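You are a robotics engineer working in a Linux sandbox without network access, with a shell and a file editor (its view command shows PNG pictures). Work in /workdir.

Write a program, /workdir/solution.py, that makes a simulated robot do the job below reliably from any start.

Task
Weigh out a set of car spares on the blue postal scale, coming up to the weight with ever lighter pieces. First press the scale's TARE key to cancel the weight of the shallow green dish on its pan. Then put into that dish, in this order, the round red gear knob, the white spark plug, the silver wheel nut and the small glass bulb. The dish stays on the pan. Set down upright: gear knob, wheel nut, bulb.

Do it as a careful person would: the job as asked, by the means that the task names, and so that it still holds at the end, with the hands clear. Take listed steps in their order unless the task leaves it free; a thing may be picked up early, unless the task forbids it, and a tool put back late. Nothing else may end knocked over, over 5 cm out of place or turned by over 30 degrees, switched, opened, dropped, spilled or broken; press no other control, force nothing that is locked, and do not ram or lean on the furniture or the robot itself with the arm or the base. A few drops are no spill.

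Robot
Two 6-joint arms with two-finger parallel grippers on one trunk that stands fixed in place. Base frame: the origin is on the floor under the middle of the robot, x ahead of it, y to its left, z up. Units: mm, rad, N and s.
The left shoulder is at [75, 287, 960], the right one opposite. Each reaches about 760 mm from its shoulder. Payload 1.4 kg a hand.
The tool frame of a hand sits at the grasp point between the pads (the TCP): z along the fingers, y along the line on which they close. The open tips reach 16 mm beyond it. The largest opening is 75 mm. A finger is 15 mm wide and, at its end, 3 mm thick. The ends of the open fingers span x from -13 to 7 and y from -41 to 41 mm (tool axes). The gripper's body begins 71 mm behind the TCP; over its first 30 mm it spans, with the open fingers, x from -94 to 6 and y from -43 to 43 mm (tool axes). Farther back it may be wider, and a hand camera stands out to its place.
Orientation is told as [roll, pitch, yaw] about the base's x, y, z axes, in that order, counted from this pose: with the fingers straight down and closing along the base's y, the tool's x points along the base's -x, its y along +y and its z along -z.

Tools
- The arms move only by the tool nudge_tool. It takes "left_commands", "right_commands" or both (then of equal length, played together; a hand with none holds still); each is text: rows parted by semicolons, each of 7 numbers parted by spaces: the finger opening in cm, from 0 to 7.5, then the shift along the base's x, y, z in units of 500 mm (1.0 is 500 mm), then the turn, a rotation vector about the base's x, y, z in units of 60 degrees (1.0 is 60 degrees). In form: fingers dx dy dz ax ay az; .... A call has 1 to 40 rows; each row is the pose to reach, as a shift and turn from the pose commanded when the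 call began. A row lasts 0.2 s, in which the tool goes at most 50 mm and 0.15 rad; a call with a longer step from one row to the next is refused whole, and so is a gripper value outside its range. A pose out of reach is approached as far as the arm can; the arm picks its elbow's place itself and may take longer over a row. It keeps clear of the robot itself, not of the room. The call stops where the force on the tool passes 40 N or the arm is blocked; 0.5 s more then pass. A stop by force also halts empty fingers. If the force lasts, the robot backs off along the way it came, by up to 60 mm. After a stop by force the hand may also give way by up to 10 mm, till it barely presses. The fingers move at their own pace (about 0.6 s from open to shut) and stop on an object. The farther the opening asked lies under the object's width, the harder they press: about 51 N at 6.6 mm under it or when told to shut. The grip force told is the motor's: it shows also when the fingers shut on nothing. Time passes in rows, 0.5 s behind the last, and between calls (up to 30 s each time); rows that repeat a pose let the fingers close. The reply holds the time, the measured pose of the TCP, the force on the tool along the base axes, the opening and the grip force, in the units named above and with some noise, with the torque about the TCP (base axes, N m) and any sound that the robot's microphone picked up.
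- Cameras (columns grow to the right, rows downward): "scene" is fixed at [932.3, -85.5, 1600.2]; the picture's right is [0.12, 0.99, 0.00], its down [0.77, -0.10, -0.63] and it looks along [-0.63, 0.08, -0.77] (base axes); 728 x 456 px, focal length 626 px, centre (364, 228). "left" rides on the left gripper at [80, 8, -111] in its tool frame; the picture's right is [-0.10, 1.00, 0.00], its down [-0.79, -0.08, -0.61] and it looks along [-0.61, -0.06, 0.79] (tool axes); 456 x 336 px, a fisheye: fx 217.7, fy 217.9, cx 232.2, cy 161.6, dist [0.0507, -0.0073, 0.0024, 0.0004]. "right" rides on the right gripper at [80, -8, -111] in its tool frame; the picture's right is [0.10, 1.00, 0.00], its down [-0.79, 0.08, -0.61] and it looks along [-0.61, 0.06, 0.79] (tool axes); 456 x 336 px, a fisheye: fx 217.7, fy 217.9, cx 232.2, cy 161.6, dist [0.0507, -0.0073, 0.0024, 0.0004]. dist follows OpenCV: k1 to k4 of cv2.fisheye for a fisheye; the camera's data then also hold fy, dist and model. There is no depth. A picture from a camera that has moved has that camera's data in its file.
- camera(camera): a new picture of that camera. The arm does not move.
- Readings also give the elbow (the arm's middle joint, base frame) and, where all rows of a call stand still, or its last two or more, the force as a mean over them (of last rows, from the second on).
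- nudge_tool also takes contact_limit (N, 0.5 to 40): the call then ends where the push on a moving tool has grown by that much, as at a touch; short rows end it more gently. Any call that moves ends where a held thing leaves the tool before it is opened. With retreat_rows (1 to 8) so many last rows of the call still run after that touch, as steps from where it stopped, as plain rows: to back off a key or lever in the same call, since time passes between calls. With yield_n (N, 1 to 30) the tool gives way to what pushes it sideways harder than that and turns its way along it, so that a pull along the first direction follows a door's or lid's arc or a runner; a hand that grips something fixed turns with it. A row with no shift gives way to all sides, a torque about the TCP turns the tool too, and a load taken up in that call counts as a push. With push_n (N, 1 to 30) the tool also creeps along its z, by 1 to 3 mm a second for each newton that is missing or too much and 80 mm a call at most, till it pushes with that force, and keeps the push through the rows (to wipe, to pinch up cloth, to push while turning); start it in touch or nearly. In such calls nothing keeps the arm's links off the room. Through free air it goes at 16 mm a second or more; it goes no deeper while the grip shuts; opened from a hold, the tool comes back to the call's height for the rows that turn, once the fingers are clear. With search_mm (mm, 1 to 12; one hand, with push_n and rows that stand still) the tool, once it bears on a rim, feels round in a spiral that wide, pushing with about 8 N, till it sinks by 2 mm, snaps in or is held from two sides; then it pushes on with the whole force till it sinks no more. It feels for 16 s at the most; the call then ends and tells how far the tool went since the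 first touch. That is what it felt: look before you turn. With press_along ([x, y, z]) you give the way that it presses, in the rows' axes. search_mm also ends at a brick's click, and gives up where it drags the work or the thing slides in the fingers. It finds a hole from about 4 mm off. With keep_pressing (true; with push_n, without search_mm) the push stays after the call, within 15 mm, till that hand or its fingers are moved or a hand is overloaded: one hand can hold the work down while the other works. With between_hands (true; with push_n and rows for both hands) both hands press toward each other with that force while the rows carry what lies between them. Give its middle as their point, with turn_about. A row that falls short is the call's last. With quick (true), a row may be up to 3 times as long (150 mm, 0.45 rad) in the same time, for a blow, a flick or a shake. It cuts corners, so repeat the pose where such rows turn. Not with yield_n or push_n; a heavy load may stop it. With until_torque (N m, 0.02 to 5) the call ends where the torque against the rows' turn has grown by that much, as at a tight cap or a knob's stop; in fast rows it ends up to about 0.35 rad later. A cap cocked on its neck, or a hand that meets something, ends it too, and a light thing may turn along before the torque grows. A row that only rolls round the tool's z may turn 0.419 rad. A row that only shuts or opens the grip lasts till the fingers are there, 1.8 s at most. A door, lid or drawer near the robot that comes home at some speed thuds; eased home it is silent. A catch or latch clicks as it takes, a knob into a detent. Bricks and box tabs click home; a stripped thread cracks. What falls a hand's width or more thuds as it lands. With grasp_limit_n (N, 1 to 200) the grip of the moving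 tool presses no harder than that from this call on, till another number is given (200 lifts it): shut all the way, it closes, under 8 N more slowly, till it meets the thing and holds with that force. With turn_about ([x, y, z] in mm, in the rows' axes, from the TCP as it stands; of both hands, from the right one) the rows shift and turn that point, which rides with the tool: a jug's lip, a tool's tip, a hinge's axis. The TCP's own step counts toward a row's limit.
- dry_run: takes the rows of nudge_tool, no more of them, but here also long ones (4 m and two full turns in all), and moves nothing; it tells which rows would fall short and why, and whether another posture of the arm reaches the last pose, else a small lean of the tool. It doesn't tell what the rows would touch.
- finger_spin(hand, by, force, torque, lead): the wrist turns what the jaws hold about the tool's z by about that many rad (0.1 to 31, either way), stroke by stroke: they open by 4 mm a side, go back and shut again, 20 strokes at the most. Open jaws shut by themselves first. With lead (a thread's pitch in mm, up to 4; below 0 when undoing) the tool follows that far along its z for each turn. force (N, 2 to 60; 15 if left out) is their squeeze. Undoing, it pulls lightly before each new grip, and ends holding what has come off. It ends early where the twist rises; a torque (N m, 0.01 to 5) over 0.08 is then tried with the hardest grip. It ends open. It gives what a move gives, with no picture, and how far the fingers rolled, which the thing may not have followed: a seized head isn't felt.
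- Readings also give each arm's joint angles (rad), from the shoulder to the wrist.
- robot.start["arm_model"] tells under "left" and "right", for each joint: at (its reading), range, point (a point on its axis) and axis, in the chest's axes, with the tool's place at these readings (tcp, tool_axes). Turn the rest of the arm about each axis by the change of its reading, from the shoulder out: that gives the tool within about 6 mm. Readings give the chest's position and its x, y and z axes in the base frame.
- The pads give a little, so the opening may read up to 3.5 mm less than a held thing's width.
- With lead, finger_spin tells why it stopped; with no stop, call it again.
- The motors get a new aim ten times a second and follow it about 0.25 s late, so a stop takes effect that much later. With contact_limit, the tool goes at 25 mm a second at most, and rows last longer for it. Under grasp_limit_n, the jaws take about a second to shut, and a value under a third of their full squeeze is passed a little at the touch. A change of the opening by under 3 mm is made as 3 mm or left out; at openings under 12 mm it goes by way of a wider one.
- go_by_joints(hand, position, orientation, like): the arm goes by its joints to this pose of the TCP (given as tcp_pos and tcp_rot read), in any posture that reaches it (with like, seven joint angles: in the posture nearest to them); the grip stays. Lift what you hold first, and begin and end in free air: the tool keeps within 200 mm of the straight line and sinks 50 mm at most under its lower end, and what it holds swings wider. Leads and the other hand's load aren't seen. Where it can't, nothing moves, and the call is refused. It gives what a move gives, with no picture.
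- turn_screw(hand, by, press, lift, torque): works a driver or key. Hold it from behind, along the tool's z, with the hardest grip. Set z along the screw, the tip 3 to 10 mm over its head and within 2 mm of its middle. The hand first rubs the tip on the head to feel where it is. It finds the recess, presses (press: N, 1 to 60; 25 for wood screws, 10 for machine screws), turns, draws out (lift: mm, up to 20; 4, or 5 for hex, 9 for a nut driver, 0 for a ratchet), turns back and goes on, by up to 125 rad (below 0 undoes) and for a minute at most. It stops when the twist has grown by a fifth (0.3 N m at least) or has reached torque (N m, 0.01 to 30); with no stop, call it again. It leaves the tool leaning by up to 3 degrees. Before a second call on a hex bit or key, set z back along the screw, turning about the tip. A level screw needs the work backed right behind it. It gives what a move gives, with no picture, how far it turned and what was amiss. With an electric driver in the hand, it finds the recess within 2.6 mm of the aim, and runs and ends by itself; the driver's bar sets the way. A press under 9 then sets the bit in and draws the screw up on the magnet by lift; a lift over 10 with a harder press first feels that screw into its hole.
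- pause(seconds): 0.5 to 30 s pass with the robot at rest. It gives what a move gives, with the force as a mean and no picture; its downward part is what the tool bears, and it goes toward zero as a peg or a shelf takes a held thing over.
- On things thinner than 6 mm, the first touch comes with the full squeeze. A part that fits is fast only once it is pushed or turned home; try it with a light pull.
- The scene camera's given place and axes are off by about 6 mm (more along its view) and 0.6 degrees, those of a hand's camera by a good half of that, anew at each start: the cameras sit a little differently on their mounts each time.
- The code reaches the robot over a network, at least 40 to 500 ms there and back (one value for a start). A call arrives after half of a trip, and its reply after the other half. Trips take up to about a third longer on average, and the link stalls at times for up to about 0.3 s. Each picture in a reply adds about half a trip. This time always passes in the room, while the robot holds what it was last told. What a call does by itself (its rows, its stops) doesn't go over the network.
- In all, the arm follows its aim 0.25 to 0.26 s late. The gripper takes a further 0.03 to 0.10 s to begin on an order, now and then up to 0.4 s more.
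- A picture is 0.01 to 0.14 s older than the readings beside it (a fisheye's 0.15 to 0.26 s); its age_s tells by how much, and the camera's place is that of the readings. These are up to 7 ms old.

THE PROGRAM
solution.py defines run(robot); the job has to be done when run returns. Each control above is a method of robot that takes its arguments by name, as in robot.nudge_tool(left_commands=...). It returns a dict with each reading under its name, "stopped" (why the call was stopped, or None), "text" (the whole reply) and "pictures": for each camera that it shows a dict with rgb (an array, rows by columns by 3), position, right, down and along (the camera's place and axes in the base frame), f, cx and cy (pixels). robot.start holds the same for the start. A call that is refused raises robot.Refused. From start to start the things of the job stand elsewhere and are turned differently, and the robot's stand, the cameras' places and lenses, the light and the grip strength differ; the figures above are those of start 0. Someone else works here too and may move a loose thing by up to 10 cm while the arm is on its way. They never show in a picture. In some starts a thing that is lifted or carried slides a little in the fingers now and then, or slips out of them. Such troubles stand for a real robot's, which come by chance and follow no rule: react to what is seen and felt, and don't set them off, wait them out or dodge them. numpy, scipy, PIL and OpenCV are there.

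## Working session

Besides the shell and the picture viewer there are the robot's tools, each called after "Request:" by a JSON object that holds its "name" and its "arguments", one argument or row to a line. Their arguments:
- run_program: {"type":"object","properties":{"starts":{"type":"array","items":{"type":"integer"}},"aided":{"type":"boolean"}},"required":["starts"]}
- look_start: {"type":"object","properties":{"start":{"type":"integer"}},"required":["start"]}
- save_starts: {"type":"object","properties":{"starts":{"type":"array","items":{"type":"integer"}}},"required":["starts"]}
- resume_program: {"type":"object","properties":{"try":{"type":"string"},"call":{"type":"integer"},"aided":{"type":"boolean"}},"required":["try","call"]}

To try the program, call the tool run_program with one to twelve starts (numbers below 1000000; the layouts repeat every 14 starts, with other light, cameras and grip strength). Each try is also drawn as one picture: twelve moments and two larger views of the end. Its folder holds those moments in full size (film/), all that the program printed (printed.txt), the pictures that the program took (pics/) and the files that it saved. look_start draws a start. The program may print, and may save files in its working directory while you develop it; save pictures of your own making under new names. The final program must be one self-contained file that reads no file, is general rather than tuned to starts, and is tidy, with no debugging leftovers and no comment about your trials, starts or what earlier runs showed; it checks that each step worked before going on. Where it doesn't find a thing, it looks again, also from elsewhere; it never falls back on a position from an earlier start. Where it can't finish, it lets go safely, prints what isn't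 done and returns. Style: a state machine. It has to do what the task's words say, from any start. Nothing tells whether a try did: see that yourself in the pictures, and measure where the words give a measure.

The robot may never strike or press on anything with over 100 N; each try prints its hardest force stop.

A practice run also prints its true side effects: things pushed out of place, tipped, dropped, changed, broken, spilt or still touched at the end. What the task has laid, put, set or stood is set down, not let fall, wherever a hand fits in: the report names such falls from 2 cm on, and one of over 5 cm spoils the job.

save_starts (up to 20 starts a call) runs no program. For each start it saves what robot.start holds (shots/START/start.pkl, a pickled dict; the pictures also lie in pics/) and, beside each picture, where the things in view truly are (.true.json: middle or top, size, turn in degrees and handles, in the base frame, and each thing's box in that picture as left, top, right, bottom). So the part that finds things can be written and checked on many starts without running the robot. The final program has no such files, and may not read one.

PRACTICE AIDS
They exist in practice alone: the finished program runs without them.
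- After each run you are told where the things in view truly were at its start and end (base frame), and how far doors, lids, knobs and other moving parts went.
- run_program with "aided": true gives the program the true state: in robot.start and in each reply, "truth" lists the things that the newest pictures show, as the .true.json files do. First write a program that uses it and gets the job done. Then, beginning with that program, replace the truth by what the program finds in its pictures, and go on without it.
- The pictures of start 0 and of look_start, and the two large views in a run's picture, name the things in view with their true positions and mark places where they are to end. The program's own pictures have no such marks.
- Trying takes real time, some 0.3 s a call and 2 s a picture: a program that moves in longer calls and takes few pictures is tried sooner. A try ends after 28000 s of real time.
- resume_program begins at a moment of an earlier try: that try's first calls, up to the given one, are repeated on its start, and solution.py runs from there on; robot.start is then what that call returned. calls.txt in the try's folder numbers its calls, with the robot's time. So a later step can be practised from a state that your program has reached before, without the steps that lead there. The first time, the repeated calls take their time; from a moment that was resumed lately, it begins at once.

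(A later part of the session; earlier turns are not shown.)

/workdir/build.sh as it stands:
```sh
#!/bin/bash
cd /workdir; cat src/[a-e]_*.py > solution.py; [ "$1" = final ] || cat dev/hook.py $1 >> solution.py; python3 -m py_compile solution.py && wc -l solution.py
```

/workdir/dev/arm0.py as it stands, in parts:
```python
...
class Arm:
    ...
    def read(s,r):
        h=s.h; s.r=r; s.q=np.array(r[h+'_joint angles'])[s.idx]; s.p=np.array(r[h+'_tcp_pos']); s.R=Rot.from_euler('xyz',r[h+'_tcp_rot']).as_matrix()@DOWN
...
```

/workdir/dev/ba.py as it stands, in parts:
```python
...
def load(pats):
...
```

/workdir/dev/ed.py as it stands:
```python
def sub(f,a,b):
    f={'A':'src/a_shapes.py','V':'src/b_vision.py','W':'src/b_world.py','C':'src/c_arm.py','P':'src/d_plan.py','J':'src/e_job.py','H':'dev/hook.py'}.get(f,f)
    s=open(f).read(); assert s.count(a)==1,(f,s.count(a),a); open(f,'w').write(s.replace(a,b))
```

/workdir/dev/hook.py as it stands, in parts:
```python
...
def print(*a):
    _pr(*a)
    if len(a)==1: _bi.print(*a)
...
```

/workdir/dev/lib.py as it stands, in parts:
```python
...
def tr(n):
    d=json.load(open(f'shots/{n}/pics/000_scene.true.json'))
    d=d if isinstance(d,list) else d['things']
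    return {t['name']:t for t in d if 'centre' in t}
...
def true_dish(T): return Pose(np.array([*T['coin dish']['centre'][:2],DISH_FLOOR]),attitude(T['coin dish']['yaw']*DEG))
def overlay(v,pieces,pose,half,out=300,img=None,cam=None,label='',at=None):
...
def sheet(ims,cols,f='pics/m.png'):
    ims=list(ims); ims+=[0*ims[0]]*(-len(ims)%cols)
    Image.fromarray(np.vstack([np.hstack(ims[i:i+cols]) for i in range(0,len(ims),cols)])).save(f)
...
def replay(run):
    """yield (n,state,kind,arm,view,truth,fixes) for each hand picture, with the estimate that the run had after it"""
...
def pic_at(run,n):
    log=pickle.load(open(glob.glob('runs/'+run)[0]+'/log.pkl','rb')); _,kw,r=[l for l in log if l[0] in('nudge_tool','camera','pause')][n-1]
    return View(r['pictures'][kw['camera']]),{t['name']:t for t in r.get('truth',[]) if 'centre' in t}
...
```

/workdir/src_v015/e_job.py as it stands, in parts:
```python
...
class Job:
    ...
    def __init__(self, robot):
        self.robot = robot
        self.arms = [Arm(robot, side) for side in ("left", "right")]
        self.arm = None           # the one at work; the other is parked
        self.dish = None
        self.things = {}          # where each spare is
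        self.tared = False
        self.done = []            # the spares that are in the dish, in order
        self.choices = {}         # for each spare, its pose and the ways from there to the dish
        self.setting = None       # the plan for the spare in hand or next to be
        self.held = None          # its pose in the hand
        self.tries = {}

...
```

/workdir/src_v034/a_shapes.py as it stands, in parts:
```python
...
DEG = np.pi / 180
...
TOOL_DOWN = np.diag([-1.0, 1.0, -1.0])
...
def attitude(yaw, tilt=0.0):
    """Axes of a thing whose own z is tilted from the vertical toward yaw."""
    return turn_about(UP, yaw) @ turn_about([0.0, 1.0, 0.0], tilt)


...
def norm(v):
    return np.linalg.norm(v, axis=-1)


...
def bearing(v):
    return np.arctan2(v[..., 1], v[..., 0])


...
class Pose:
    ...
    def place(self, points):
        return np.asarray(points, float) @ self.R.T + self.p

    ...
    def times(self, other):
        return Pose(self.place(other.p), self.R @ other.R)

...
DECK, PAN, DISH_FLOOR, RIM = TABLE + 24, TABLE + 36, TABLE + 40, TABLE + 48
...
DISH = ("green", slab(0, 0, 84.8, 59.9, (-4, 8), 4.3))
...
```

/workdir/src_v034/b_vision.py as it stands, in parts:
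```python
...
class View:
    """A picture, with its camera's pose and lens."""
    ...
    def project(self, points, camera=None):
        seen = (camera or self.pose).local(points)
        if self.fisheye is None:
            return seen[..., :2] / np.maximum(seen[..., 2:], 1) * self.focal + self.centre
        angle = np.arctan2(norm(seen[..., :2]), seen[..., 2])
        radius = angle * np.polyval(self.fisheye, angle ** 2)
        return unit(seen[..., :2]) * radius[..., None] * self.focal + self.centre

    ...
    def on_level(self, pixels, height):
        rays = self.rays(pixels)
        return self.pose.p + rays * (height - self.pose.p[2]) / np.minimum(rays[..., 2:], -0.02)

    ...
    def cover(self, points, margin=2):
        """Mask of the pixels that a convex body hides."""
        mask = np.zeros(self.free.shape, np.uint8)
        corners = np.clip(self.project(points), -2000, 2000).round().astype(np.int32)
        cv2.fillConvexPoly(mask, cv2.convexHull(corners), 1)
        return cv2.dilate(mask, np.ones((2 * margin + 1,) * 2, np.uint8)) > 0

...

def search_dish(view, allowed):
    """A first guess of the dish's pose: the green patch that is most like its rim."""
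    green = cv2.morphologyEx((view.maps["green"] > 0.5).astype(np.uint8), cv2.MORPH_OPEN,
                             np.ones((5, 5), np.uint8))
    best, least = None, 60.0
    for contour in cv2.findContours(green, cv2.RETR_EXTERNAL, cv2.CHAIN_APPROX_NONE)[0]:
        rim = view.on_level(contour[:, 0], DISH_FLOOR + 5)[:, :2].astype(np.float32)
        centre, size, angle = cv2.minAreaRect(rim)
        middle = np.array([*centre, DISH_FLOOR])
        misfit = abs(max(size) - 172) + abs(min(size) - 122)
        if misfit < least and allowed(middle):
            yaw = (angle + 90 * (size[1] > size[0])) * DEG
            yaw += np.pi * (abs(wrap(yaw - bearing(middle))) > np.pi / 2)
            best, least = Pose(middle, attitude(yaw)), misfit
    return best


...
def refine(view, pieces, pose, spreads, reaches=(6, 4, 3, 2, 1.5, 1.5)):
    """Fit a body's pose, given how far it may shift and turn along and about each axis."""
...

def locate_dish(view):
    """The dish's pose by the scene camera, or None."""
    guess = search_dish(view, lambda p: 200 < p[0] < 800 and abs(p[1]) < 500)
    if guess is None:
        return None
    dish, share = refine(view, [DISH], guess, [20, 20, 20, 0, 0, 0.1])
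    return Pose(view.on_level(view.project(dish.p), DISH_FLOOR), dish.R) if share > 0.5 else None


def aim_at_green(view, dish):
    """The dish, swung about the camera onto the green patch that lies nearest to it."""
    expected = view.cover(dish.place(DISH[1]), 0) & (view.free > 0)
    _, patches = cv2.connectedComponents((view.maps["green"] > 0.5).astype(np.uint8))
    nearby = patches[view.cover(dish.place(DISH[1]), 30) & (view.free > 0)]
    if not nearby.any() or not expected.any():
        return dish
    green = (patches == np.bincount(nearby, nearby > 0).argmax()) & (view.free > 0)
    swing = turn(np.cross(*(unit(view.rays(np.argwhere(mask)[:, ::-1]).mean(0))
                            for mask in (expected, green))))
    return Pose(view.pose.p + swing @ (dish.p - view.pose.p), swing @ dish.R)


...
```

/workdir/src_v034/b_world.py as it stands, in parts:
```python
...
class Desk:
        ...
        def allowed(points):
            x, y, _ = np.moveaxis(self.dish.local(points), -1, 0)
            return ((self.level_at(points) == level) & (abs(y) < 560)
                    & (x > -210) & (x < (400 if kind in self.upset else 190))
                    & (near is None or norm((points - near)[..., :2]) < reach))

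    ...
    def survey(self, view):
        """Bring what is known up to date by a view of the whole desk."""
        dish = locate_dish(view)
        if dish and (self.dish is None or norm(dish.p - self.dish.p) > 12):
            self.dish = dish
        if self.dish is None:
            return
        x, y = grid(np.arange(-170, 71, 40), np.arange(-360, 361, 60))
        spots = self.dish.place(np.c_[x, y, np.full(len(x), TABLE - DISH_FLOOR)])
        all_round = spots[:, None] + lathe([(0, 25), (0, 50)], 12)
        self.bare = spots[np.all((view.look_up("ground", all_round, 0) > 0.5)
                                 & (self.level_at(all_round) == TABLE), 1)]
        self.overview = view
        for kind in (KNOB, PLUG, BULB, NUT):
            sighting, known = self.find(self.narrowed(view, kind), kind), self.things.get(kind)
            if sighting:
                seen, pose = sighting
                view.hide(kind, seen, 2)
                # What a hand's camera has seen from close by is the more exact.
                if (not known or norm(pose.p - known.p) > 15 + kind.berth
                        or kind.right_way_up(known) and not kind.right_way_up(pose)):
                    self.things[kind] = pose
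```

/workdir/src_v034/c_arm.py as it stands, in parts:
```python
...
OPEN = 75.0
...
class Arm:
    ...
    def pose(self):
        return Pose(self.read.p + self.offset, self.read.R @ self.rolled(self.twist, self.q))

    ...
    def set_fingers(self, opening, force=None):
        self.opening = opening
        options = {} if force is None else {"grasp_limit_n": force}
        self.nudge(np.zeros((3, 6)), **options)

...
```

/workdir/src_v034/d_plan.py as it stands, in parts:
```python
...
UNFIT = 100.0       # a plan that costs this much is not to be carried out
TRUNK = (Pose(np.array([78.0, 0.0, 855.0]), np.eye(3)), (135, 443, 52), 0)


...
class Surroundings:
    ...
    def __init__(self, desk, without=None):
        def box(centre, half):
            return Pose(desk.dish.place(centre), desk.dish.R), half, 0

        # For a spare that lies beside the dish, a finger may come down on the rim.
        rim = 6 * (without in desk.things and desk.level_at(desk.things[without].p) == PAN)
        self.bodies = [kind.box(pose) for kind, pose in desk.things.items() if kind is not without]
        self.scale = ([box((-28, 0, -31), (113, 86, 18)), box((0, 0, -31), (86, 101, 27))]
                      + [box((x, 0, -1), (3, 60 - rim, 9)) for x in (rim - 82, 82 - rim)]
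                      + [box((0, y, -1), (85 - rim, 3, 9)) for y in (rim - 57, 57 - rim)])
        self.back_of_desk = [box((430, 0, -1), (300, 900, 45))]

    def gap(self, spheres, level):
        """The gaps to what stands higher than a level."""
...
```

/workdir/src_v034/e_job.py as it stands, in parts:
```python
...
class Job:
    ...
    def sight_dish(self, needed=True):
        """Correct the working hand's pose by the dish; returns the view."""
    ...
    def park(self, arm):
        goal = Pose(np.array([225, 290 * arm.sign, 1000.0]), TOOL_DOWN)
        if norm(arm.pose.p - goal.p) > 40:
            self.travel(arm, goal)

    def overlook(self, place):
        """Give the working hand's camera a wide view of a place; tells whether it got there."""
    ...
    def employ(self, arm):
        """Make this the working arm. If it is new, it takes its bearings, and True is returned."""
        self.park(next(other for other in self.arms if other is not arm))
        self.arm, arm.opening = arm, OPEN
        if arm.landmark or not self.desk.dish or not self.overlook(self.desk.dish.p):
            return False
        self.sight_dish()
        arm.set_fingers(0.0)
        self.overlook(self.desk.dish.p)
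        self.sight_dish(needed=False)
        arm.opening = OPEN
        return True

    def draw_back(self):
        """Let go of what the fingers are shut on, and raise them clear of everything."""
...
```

View /workdir/pics/m.png

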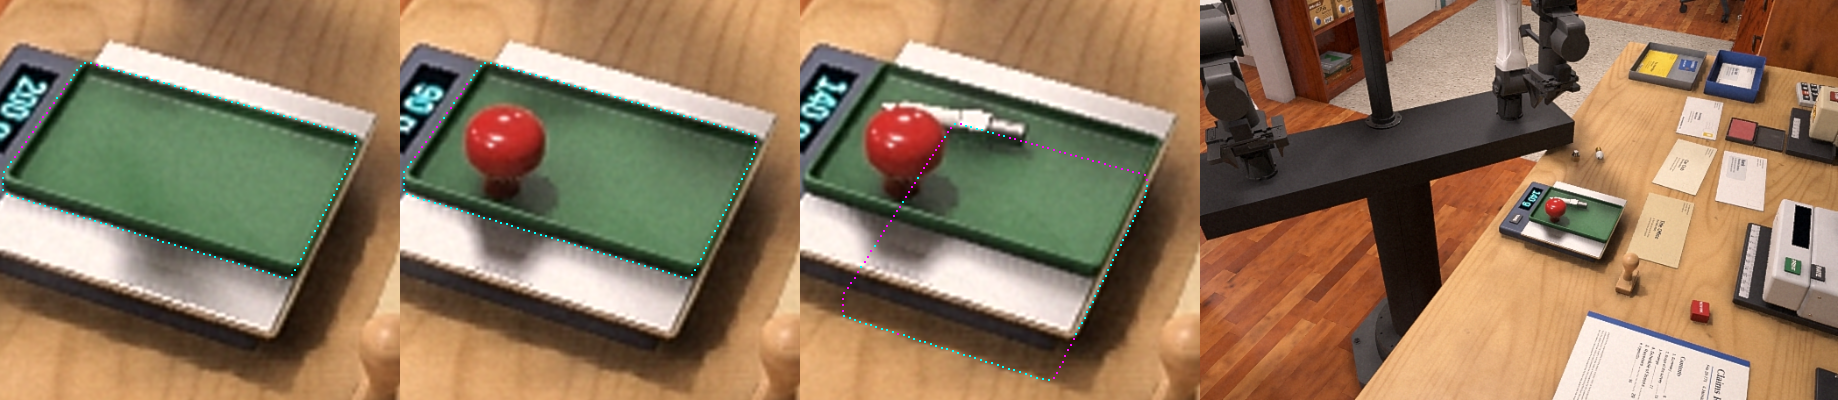

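```bash
cd /workdir && cat > /tmp/e1.py <<'E'
exec(open('dev/ed.py').read())
s=open('src/b_vision.py').read()
a=s.index('def locate_dish'); b=s.index('def aim_at_green')
s=s[:a]+'''def locate_dish(view, known=None):
    """The dish's pose, or None. It is sought afresh only if it is not where it was."""
    found = search_dish(view, lambda p: 200 < p[0] < 800 and abs(p[1]) < 500)
    for guess in filter(None, (known, found)):
        dish, share = refine(view, [DISH], guess, [20, 20, 20, 0, 0, 0.1])
        inside = view.cover(dish.place(DISH[1]), 0)
        border = inside & ~view.cover(dish.place(0.85 * DISH[1]), 0) & (view.free > 0)
        if share > 0.5 and view.maps["green"][border].mean() > 0.65:
            return Pose(view.on_level(view.project(dish.p), DISH_FLOOR), dish.R)
    return None


'''+s[b:]
open('src/b_vision.py','w').write(s)
sub('W','dish = locate_dish(view)','dish = locate_dish(view, self.dish)')
sub('J','goal = Pose(np.array([225, 290 * arm.sign, 1000.0]), TOOL_DOWN)','goal = Pose(arm.offset + [225, 290 * arm.sign, 1000], TOOL_DOWN @ arm.twist)')
E
python3 /tmp/e1.py; cat > dev/t25.py <<'E'
exec(open('dev/lib.py').read())
np.set_printoptions(precision=2)
def q(v,g):
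    d,s=refine(v,[DISH],g,[20,20,20,0,0,.1]); b=v.cover(d.place(DISH[1]),0)&~v.cover(d.place(.85*DISH[1]),0)&(v.free>0)
    return d,s,v.maps['green'][b].mean()
good=[];bad=[];E=[];rng=np.random.default_rng(0)
for run in sorted(sum((glob.glob('runs/'+p) for p in sys.argv[1:]),[])):
    log=pickle.load(open(run+'/log.pkl','rb')); S=[r for name,kw,r in log if name=='camera' and kw['camera']=='scene']
    v=View(S[0]['pictures']['scene']); d0=locate_dish(v); T={t['name']:t for t in S[0]['truth'] if 'centre' in t}
    if not d0: print('none',run,q(v,true_dish(T))[1:]); continue
    e=d0.p-true_dish(T).p
    for side in('left','right'):
        o=[kw['offset'] for name,kw,r in log if name=='fix' and kw['side']==side]
        if o: E.append(np.r_[e[:2],np.median(o,0)-e])
    for r in (S[0],S[len(S)//2],S[-1]):
        v=View(r['pictures']['scene']); good.append(q(v,d0)[1:])
        if min(good[-1])<.7: print(run,good[-1])
        for g in [search_dish(v,lambda p:True)]+[Pose(d0.p+np.r_[rng.normal(0,30,2),0],d0.R) for _ in range(2)]:
            if g:
                d,*s=q(v,g)
                if norm(v.on_level(v.project(d.p),DISH_FLOOR)-d0.p)>12 and s[0]>.5: bad.append(s)
print('good',np.percentile(good,[0,2,10,50],0).T,'bad',len(bad),np.percentile(bad,[50,90,100],0).T)
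print('scene xy, arm xyz',np.mean(E,0),np.std(E,0),np.abs(E).max(0))
E
python3 dev/t25.py '034*' '033*' '032*' '031*'
```

```text
runs/031_start46 (np.float64(0.6897885131835938), np.float32(0.9109063))
runs/031_start48 (np.float64(0.9713614908854167), np.float32(0.67191833))
runs/031_start48 (np.float64(0.9066274007161458), np.float32(0.55957884))
runs/031_start48 (np.float64(0.9129996744791666), np.float32(0.5701547))
runs/031_start53 (np.float64(0.6266666666666667), np.float32(0.745856))
runs/031_start53 (np.float64(0.6866666666666666), np.float32(0.7066464))
runs/031_start53 (np.float64(0.6984303283691407), np.float32(0.6387692))
runs/031_start54 (np.float64(0.8577295939127604), np.float32(0.6987896))
runs/031_start54 (np.float64(0.8533333333333334), np.float32(0.68682563))
none runs/031_start56 (np.float64(0.9322676595052083), np.float32(0.58165675))
runs/032_start59 (np.float64(0.6640145365397135), np.float32(0.8704738))
runs/032_start62 (np.float64(0.6378851318359375), np.float32(0.7592029))
runs/032_start62 (np.float64(0.8506822713216146), np.float32(0.6860673))
runs/032_start62 (np.float64(0.8346895345052083), np.float32(0.68700933))
none runs/032_start64 (np.float64(0.25776774088541665), np.float32(0.6397171))
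none runs/032_start65 (np.float64(0.8656039428710938), np.float32(0.90425223))
runs/032_start67 (np.float64(0.682423095703125), np.float32(0.69037884))
runs/033_start59 (np.float64(0.6640638224283855), np.float32(0.8740623))
runs/033_start59 (np.float64(0.6872046915690104), np.float32(0.91674167))
runs/033_start70 (np.float64(0.681187032063802), np.float32(0.9011639))
runs/033_start70 (np.float64(0.6766867574055989), np.float32(0.88500094))
runs/033_start71 (np.float64(0.9851470947265625), np.float32(0.668167))
runs/033_start71 (np.float64(0.9858351643880209), np.float32(0.66682076))
none runs/033_start73 (np.float64(0.5178977966308593), np.float32(0.6720578))
runs/033_start74 (np.float64(0.8231400044759115), np.float32(0.68424493))
runs/033_start75 (np.float64(0.9697161865234375), np.float32(0.6685663))
runs/033_start75 (np.float64(0.9712849934895833), np.float32(0.62990147))
runs/033_start75 (np.float64(0.971031494140625), np.float32(0.61835873))
runs/033_start76 (np.float64(0.7495025634765625), np.float32(0.6684767))
runs/033_start76 (np.float64(0.73741455078125), np.float32(0.6637166))
runs/033_start77 (np.float64(0.6785997009277344), np.float32(0.9229766))
runs/034_start79 (np.float64(0.6982963053385417), np.float32(0.8281742))
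runs/034_start82 (np.float64(0.8919053141276042), np.float32(0.6924445))
runs/034_start84 (np.float64(0.9461409505208334), np.float32(0.6686083))
runs/034_start84 (np.float64(0.9266666666666666), np.float32(0.6228685))
runs/034_start84 (np.float64(0.9333333333333333), np.float32(0.6201652))
runs/034_start85 (np.float64(0.6588319905598958), np.float32(0.8923527))
runs/034_start86 (np.float64(0.6144782511393229), np.float32(0.78465027))
runs/034_start86 (np.float64(0.5771112569173177), np.float32(0.7200879))
runs/034_start86 (np.float64(0.6113901774088542), np.float32(0.7269825))
runs/034_start88 (np.float64(0.9120987955729166), np.float32(0.69419074))
runs/034_start88 (np.float64(0.9084525553385416), np.float32(0.6802928))
runs/034_start90 (np.float64(0.9062312825520833), np.float32(0.63340527))
runs/034_start90 (np.float64(0.9219967651367188), np.float32(0.646001))
good [[0.58 0.62 0.69 0.82]
 [0.56 0.62 0.67 0.8 ]] bad 47 [[0.59 0.69 0.75]
 [0.48 0.61 0.68]]
scene xy, arm xyz [-2.93  0.6  -2.38 -0.69  0.06] [7.74 8.22 2.34 4.51 3.55] [30.13 18.47 11.08 11.28  8.93]
```

```bash
cd /workdir && cat > /tmp/e1.py <<'E'
exec(open('dev/ed.py').read())
s=open('src/b_vision.py').read()
a=s.index('def locate_dish'); b=s.index('def aim_at_green')
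s=s[:a]+'''def locate_dish(view, known=None):
    """The dish's pose, or None. Where it was known to be is favoured over other places."""
    best, highest = None, 0.5
    for guess, credit in ((known, 0.1), (search_dish(view), 0)):
        if guess:
            dish, share = refine(view, [DISH], guess, [20, 20, 20, 0, 0, 0.1])
            if share + credit > highest:
                best, highest = dish, share + credit
    return best and Pose(view.on_level(view.project(best.p), DISH_FLOOR), best.R)


'''+s[b:]
open('src/b_vision.py','w').write(s)
sub('V','def search_dish(view, allowed):','def search_dish(view):')
sub('V','if misfit < least and allowed(middle):','if misfit < least and 200 < middle[0] < 800 and abs(middle[1]) < 500:')
E
python3 /tmp/e1.py; cat > /tmp/t.py <<'E'
exec(open('dev/lib.py').read())
ims=[]
for r in ('032*start64','032*start65','033*start73','034*start86'):
    v,T=pic_at(r,1); d=locate_dish(v); g=search_dish(v); td=true_dish(T)
    print(r,v.pose.p,d and (d.p-td.p,bearing(d.R[:,0])/DEG),g and refine(v,[DISH],g,[20,20,20,0,0,.1])[1])
    ims+=[overlay(v,[DISH],d or td,70,230,at=td.p),overlay(v,None,td,70,230,img=v.maps['green'])]
sheet(ims,8)
E
python3 /tmp/t.py; for r in '032*start64' '032*start65' '033*start73'; do dev/tr.sh "$r" 2 | cut -c1-200; done
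```

```text
032*start64 [ 842.1 -557.9 1508.9] None 0.272561518351237
032*start65 [ 948.7 -460.5 1885.8] (array([ 16.1, -10.1,   0. ]), np.float64(3.601422070200901)) 0.8666666666666667
033*start73 [ 722.8 -512.8 1481. ] None 0.47406148274739585
034*start86 [ 984.9  410.6 1345.5] (array([ -6.8, -15.3,   0. ]), np.float64(1.6635267369478315)) 0.6095403544108073
== runs/032_start64
0:survey 1:seek 4:survey 6:seek 8:survey 10:seek 12:survey fit 0.83 fit 0.69 fit 0.52 fit 0.58 14:tare dish 0.91 dish 0.77 dish 0.72 display 60  ['heard: click'] dish 0.89 display 34
28:plan  l h-75 l37 o75 [ 441. -198. 810.]>h-15 l38 c7/9 at [55. -6. 30.] 28:approach dish 0.84

== runs/032_start65
0:survey fit 0.87 fit 0.6 fit 0.75 fit 0.57 1:tare dish 0.93 dish 0.66 dish 0.78 display 60  ['heard: click'] dish 0.86 display 34
16:plan  r h15 l15 o75 [ 396. -228. 810.]>h15 l15 c0/2 at [-55. -12. 30.] 16:approach fit 1.03 18:descend fit 1.01 miss  fit 0.98 miss [0.2 0.6 0.1] 25:close width 42.8 26:aim  r >h0 l14 c0/2 at [-55.

== runs/033_start73
0:survey 1:seek 4:survey fit 0.92 fit 0.75 fit 0.62 fit 0.5 6:tare dish 0.88 dish 0.9 dish 0.77 dish 0.86 display 59  ['heard: click'] dish 0.83 display 34
22:plan  r h0 l38 o75 [ 483. -293. 810.]>h30 l38 c5/9 at [ 55. -12. 30.] 22:approach fit 0.94 24:descend fit 0.94 miss  fit 0.89 miss [0.6 0.7 0.4] 32:close width 42.9 33:aim  r >h30 l37 c5/12 at [ 55
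```

View /workdir/pics/m.png

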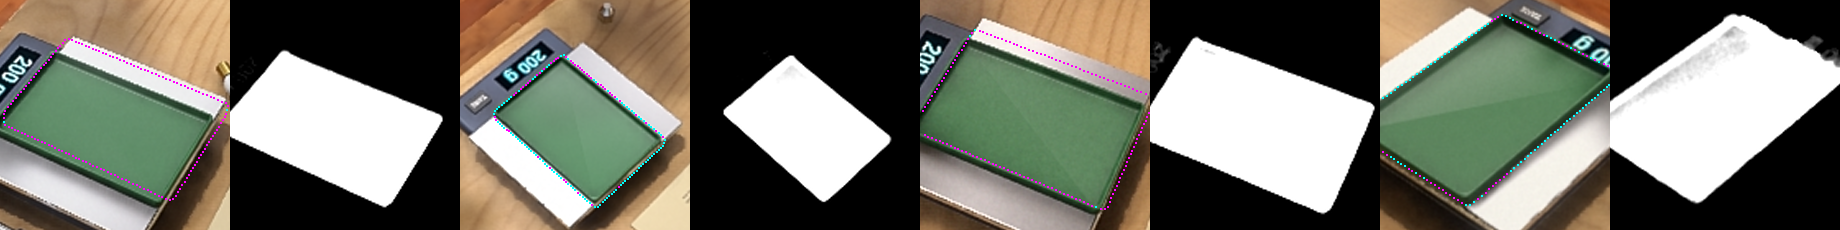

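```bash
cd /workdir && cat > /tmp/t0.py <<'E'
exec(open('dev/lib.py').read())
out=[]
for run in sorted(sum((glob.glob('runs/'+p) for p in ['034*','033*','032*','031*','024*']),[])):
    log=pickle.load(open(run+'/log.pkl','rb')); S=[r for name,kw,r in log if name=='camera' and kw['camera']=='scene']
    out.append((run[5:],{t['name']:t for t in S[0]['truth'] if 'centre' in t},[r['pictures']['scene'] for r in (S[0],S[len(S)//2],S[-1])]))
for n in list(range(20))+list(range(100,140)):
    out.append((str(n),tr(n),[pickle.load(open(f'shots/{n}/start.pkl','rb'))['pictures']['scene']]))
pickle.dump(out,open('cache_scene.pkl','wb'))
E
python3 /tmp/t0.py; cat > dev/t25.py <<'E'
exec(open('dev/lib.py').read())
np.set_printoptions(precision=2)
C=[(r,T,[View(p) for p in P]) for r,T,P in pickle.load(open('cache_scene.pkl','rb'))]
for reaches,tl in (((6,4,3,2,1.5,1.5),0),((8,6,4,3,2.5),0),((8,6,4,3,2.5),.02),((12,8,6,4,3,3),.02)):
    def q(v,g):
        d,s=refine(v,[DISH],g,[20,20,20,tl,tl,.1],reaches); return Pose(v.on_level(v.project(d.p),DISH_FLOOR),d.R),s
    good=[];bad=[];rng=np.random.default_rng(0);Y=[];ims=[]
    for run,T,V in C:
        g=search_dish(V[0])
        if not g: print('nog',run); continue
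        d0,s=q(V[0],g); Y.append(abs(bearing(d0.R[:,0])/DEG-T['coin dish']['yaw'])); good.append(s)
        if s<.7 or Y[-1]>3: ims.append(overlay(V[0],[DISH],d0,80,200,label=f'{run} {s:.2f}'))
        for v in V[1:]:
            good.append(q(v,d0)[1])
            for g in [search_dish(v)]+[Pose(d0.p+np.r_[rng.normal(0,30,2),0],d0.R)]:
                if g:
                    d,s=q(v,g)
                    if norm(d.p-d0.p)>12: bad.append(s)
    print(reaches,tl,'good',np.percentile(good,[0,2,10,50]),'bad',len(bad),np.percentile(bad,[50,90,100]),'yaw',np.percentile(Y,[50,95,100]))
if ims: sheet(ims,8)
E
python3 dev/t25.py
```

```text
bash: 11871 Killed                     python3 dev/t25.py
```

```bash
cd /workdir && sed -i 's/^C=\[(r,T,\[View(p)/def light(p):\n    v=View(p); v.maps={"green":v.maps["green"]}; return v\nC=[(r,T,[light(p)/; s/for p in P\])/for p in P[::2]])/' dev/t25.py && python3 dev/t25.py
```

```text
(6, 4, 3, 2, 1.5, 1.5) 0 good [0.23 0.61 0.68 0.83] bad 43 [0.25 0.63 0.75] yaw [0.4  1.05 1.56]
(8, 6, 4, 3, 2.5) 0 good [0.75 0.8  0.87 0.97] bad 40 [0.14 0.48 0.56] yaw [0.4  1.12 1.67]
(8, 6, 4, 3, 2.5) 0.02 good [0.84 0.86 0.91 0.98] bad 42 [0.14 0.46 0.58] yaw [0.46 1.3  1.6 ]
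(12, 8, 6, 4, 3, 3) 0.02 good [0.84 0.86 0.91 0.98] bad 40 [0.28 0.47 0.49] yaw [0.46 1.29 1.62]
```

```bash
cd /workdir && cat > /tmp/e1.py <<'E'
exec(open('dev/ed.py').read())
s=open('src/b_vision.py').read()
a=s.index('def locate_dish'); b=s.index('def aim_at_green')
s=s[:a]+'''def locate_dish(view, known=None):
    """The dish's pose, or None. It is sought first where it is known to have been."""
    for guess in filter(None, (known, search_dish(view))):
        dish, share = refine(view, [DISH], guess, [20] * 3 + [0.02, 0.02, 0.1], (12, 8, 6, 4, 3, 3))
        if share > 0.7:
            middle = view.on_level(view.project(dish.p), DISH_FLOOR)
            return Pose(middle, attitude(bearing(dish.R[:, 0])))
    return None


'''+s[b:]
open('src/b_vision.py','w').write(s)
sub('W','''        self.dish = None
''','''        self.dish = None
        self.base = np.zeros(3)     # where the robot stands, as the scene camera measures places
''')
sub('P','''TRUNK = (Pose(np.array([78.0, 0.0, 855.0]), np.eye(3)), (135, 443, 52), 0)
''','')
sub('P','''        self.back_of_desk = [box((430, 0, -1), (300, 900, 45))]
''','''        self.back_of_desk = [box((430, 0, -1), (300, 900, 45))]
        self.trunk = [(Pose(desk.base + [78, 0, 855], np.eye(3)), (135, 443, 52), 0)]
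''')
s=open('src/d_plan.py').read().replace('[TRUNK]','self.trunk'); open('src/d_plan.py','w').write(s)
sub('J','''        self.sight_dish()
        arm.set_fingers(0.0)
        self.overlook(self.desk.dish.p)
        self.sight_dish(needed=False)
        arm.opening = OPEN
''','''        self.sight_dish()
        arm.set_fingers(0.0)
        self.overlook(self.desk.dish.p)
        self.sight_dish(needed=False)
        if not other.landmark:
            self.desk.base = other.offset = arm.offset * [1, 1, 0]
        arm.opening = OPEN
''')
sub('J','''        self.park(next(other for other in self.arms if other is not arm))
''','''        other, = set(self.arms) - {arm}
        self.park(other)
''')
E
python3 /tmp/e1.py; grep -n TRUNK src/*.py dev/*.py; cat > /tmp/t.py <<'E'
exec(open('dev/lib.py').read())
for r in ('032*start64','033*start73','034*start82','034*start86'):
  for n,st,kn,a,v,T,fx in replay(glob.glob('runs/'+r)[0]):
    if n>12: break
    v.pose=a.read.times(a.mount); g=search_dish(v); d=locate_dish(v)
    print(r,n,st,g and refine(v, [DISH], g, [20] * 3 + [0.02, 0.02, 0.1], (12, 8, 6, 4, 3, 3))[1],d and d.p-true_dish(T).p)
E
python3 /tmp/t.py; sed -n '/^    def employ/,/^    def draw_back/p' src/e_job.py
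```

```text
032*start64 4 seek None None
032*start64 8 seek None None
032*start64 12 seek 0.968503937007874 [-0.9 -2.5  0. ]
033*start73 4 seek None None
033*start73 8 tare 0.9710144927536232 [-0.6  7.6  0. ]
033*start73 11 tare 0.990909090909091 [1.3 9.2 0. ]
034*start82 4 tare 0.9649122807017544 [-15.7   2.4   0. ]
034*start82 7 tare 0.9823008849557522 [-11.8   2.4   0. ]
034*start82 9 tare 0.9545454545454546 [1.7 5.8 0. ]
034*start82 12 tare 0.9217391304347826 [2.9 5.7 0. ]
034*start86 4 tare 0.9354838709677419 [13.1 19.   0. ]
034*start86 7 tare 0.9732142857142857 [10.6 20.1  0. ]
034*start86 9 tare 0.9693877551020408 [ 9.4 19.1  0. ]
034*start86 12 tare None None
    def employ(self, arm):
        """Make this the working arm. If it is new, it takes its bearings, and True is returned."""
        other, = set(self.arms) - {arm}
        self.park(other)
        self.arm, arm.opening = arm, OPEN
        if arm.landmark or not self.desk.dish or not self.overlook(self.desk.dish.p):
            return False
        self.sight_dish()
        arm.set_fingers(0.0)
        self.overlook(self.desk.dish.p)
        self.sight_dish(needed=False)
        if not other.landmark:
            self.desk.base = other.offset = arm.offset * [1, 1, 0]
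        arm.opening = OPEN
        return True

    def draw_back(self):
```

```bash
cd /workdir && ./build.sh && wc -l solution.py src/*.py && awk 'length>100{print FILENAME": "FNR}' src/*.py; diff -r src src_v034 | head -200
```

```text
1988 solution.py
  1988 solution.py
   224 src/a_shapes.py
   494 src/b_vision.py
   131 src/b_world.py
   336 src/c_arm.py
   329 src/d_plan.py
   399 src/e_job.py
  3901 total
diff -r src/b_vision.py src_v034/b_vision.py
182c182
< def search_dish(view):
---
> def search_dish(view, allowed):
192c192
<         if misfit < least and 200 < middle[0] < 800 and abs(middle[1]) < 500:
---
>         if misfit < least and allowed(middle):
466,473c466,472
< def locate_dish(view, known=None):
<     """The dish's pose, or None. It is sought first where it is known to have been."""
<     for guess in filter(None, (known, search_dish(view))):
<         dish, share = refine(view, [DISH], guess, [20] * 3 + [0.02, 0.02, 0.1], (12, 8, 6, 4, 3, 3))
<         if share > 0.7:
<             middle = view.on_level(view.project(dish.p), DISH_FLOOR)
<             return Pose(middle, attitude(bearing(dish.R[:, 0])))
<     return None
---
> def locate_dish(view):
>     """The dish's pose by the scene camera, or None."""
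>     guess = search_dish(view, lambda p: 200 < p[0] < 800 and abs(p[1]) < 500)
>     if guess is None:
>         return None
>     dish, share = refine(view, [DISH], guess, [20, 20, 20, 0, 0, 0.1])
>     return Pose(view.on_level(view.project(dish.p), DISH_FLOOR), dish.R) if share > 0.5 else None
diff -r src/b_world.py src_v034/b_world.py
10d9
<         self.base = np.zeros(3)     # where the robot stands, as the scene camera measures places
112c111
<         dish = locate_dish(view, self.dish)
---
>         dish = locate_dish(view)
diff -r src/d_plan.py src_v034/d_plan.py
5a6
> TRUNK = (Pose(np.array([78.0, 0.0, 855.0]), np.eye(3)), (135, 443, 52), 0)
57d57
<         self.trunk = [(Pose(desk.base + [78, 0, 855], np.eye(3)), (135, 443, 52), 0)]
67c67
<                        box_gap(spheres, self.trunk) - 4, box_gap(spheres, self.back_of_desk)], 0)
---
>                        box_gap(spheres, [TRUNK]) - 4, box_gap(spheres, self.back_of_desk)], 0)
72c72
<         gap = np.min([self.gap(spheres, level), box_gap(body, self.trunk), bottom(body) - level], 0)
---
>         gap = np.min([self.gap(spheres, level), box_gap(body, [TRUNK]), bottom(body) - level], 0)
diff -r src/e_job.py src_v034/e_job.py
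132c132
<         goal = Pose(arm.offset + [225, 290 * arm.sign, 1000], TOOL_DOWN @ arm.twist)
---
>         goal = Pose(np.array([225, 290 * arm.sign, 1000.0]), TOOL_DOWN)
149,150c149
<         other, = set(self.arms) - {arm}
<         self.park(other)
---
>         self.park(next(other for other in self.arms if other is not arm))
158,159d156
<         if not other.landmark:
<             self.desk.base = other.offset = arm.offset * [1, 1, 0]
```

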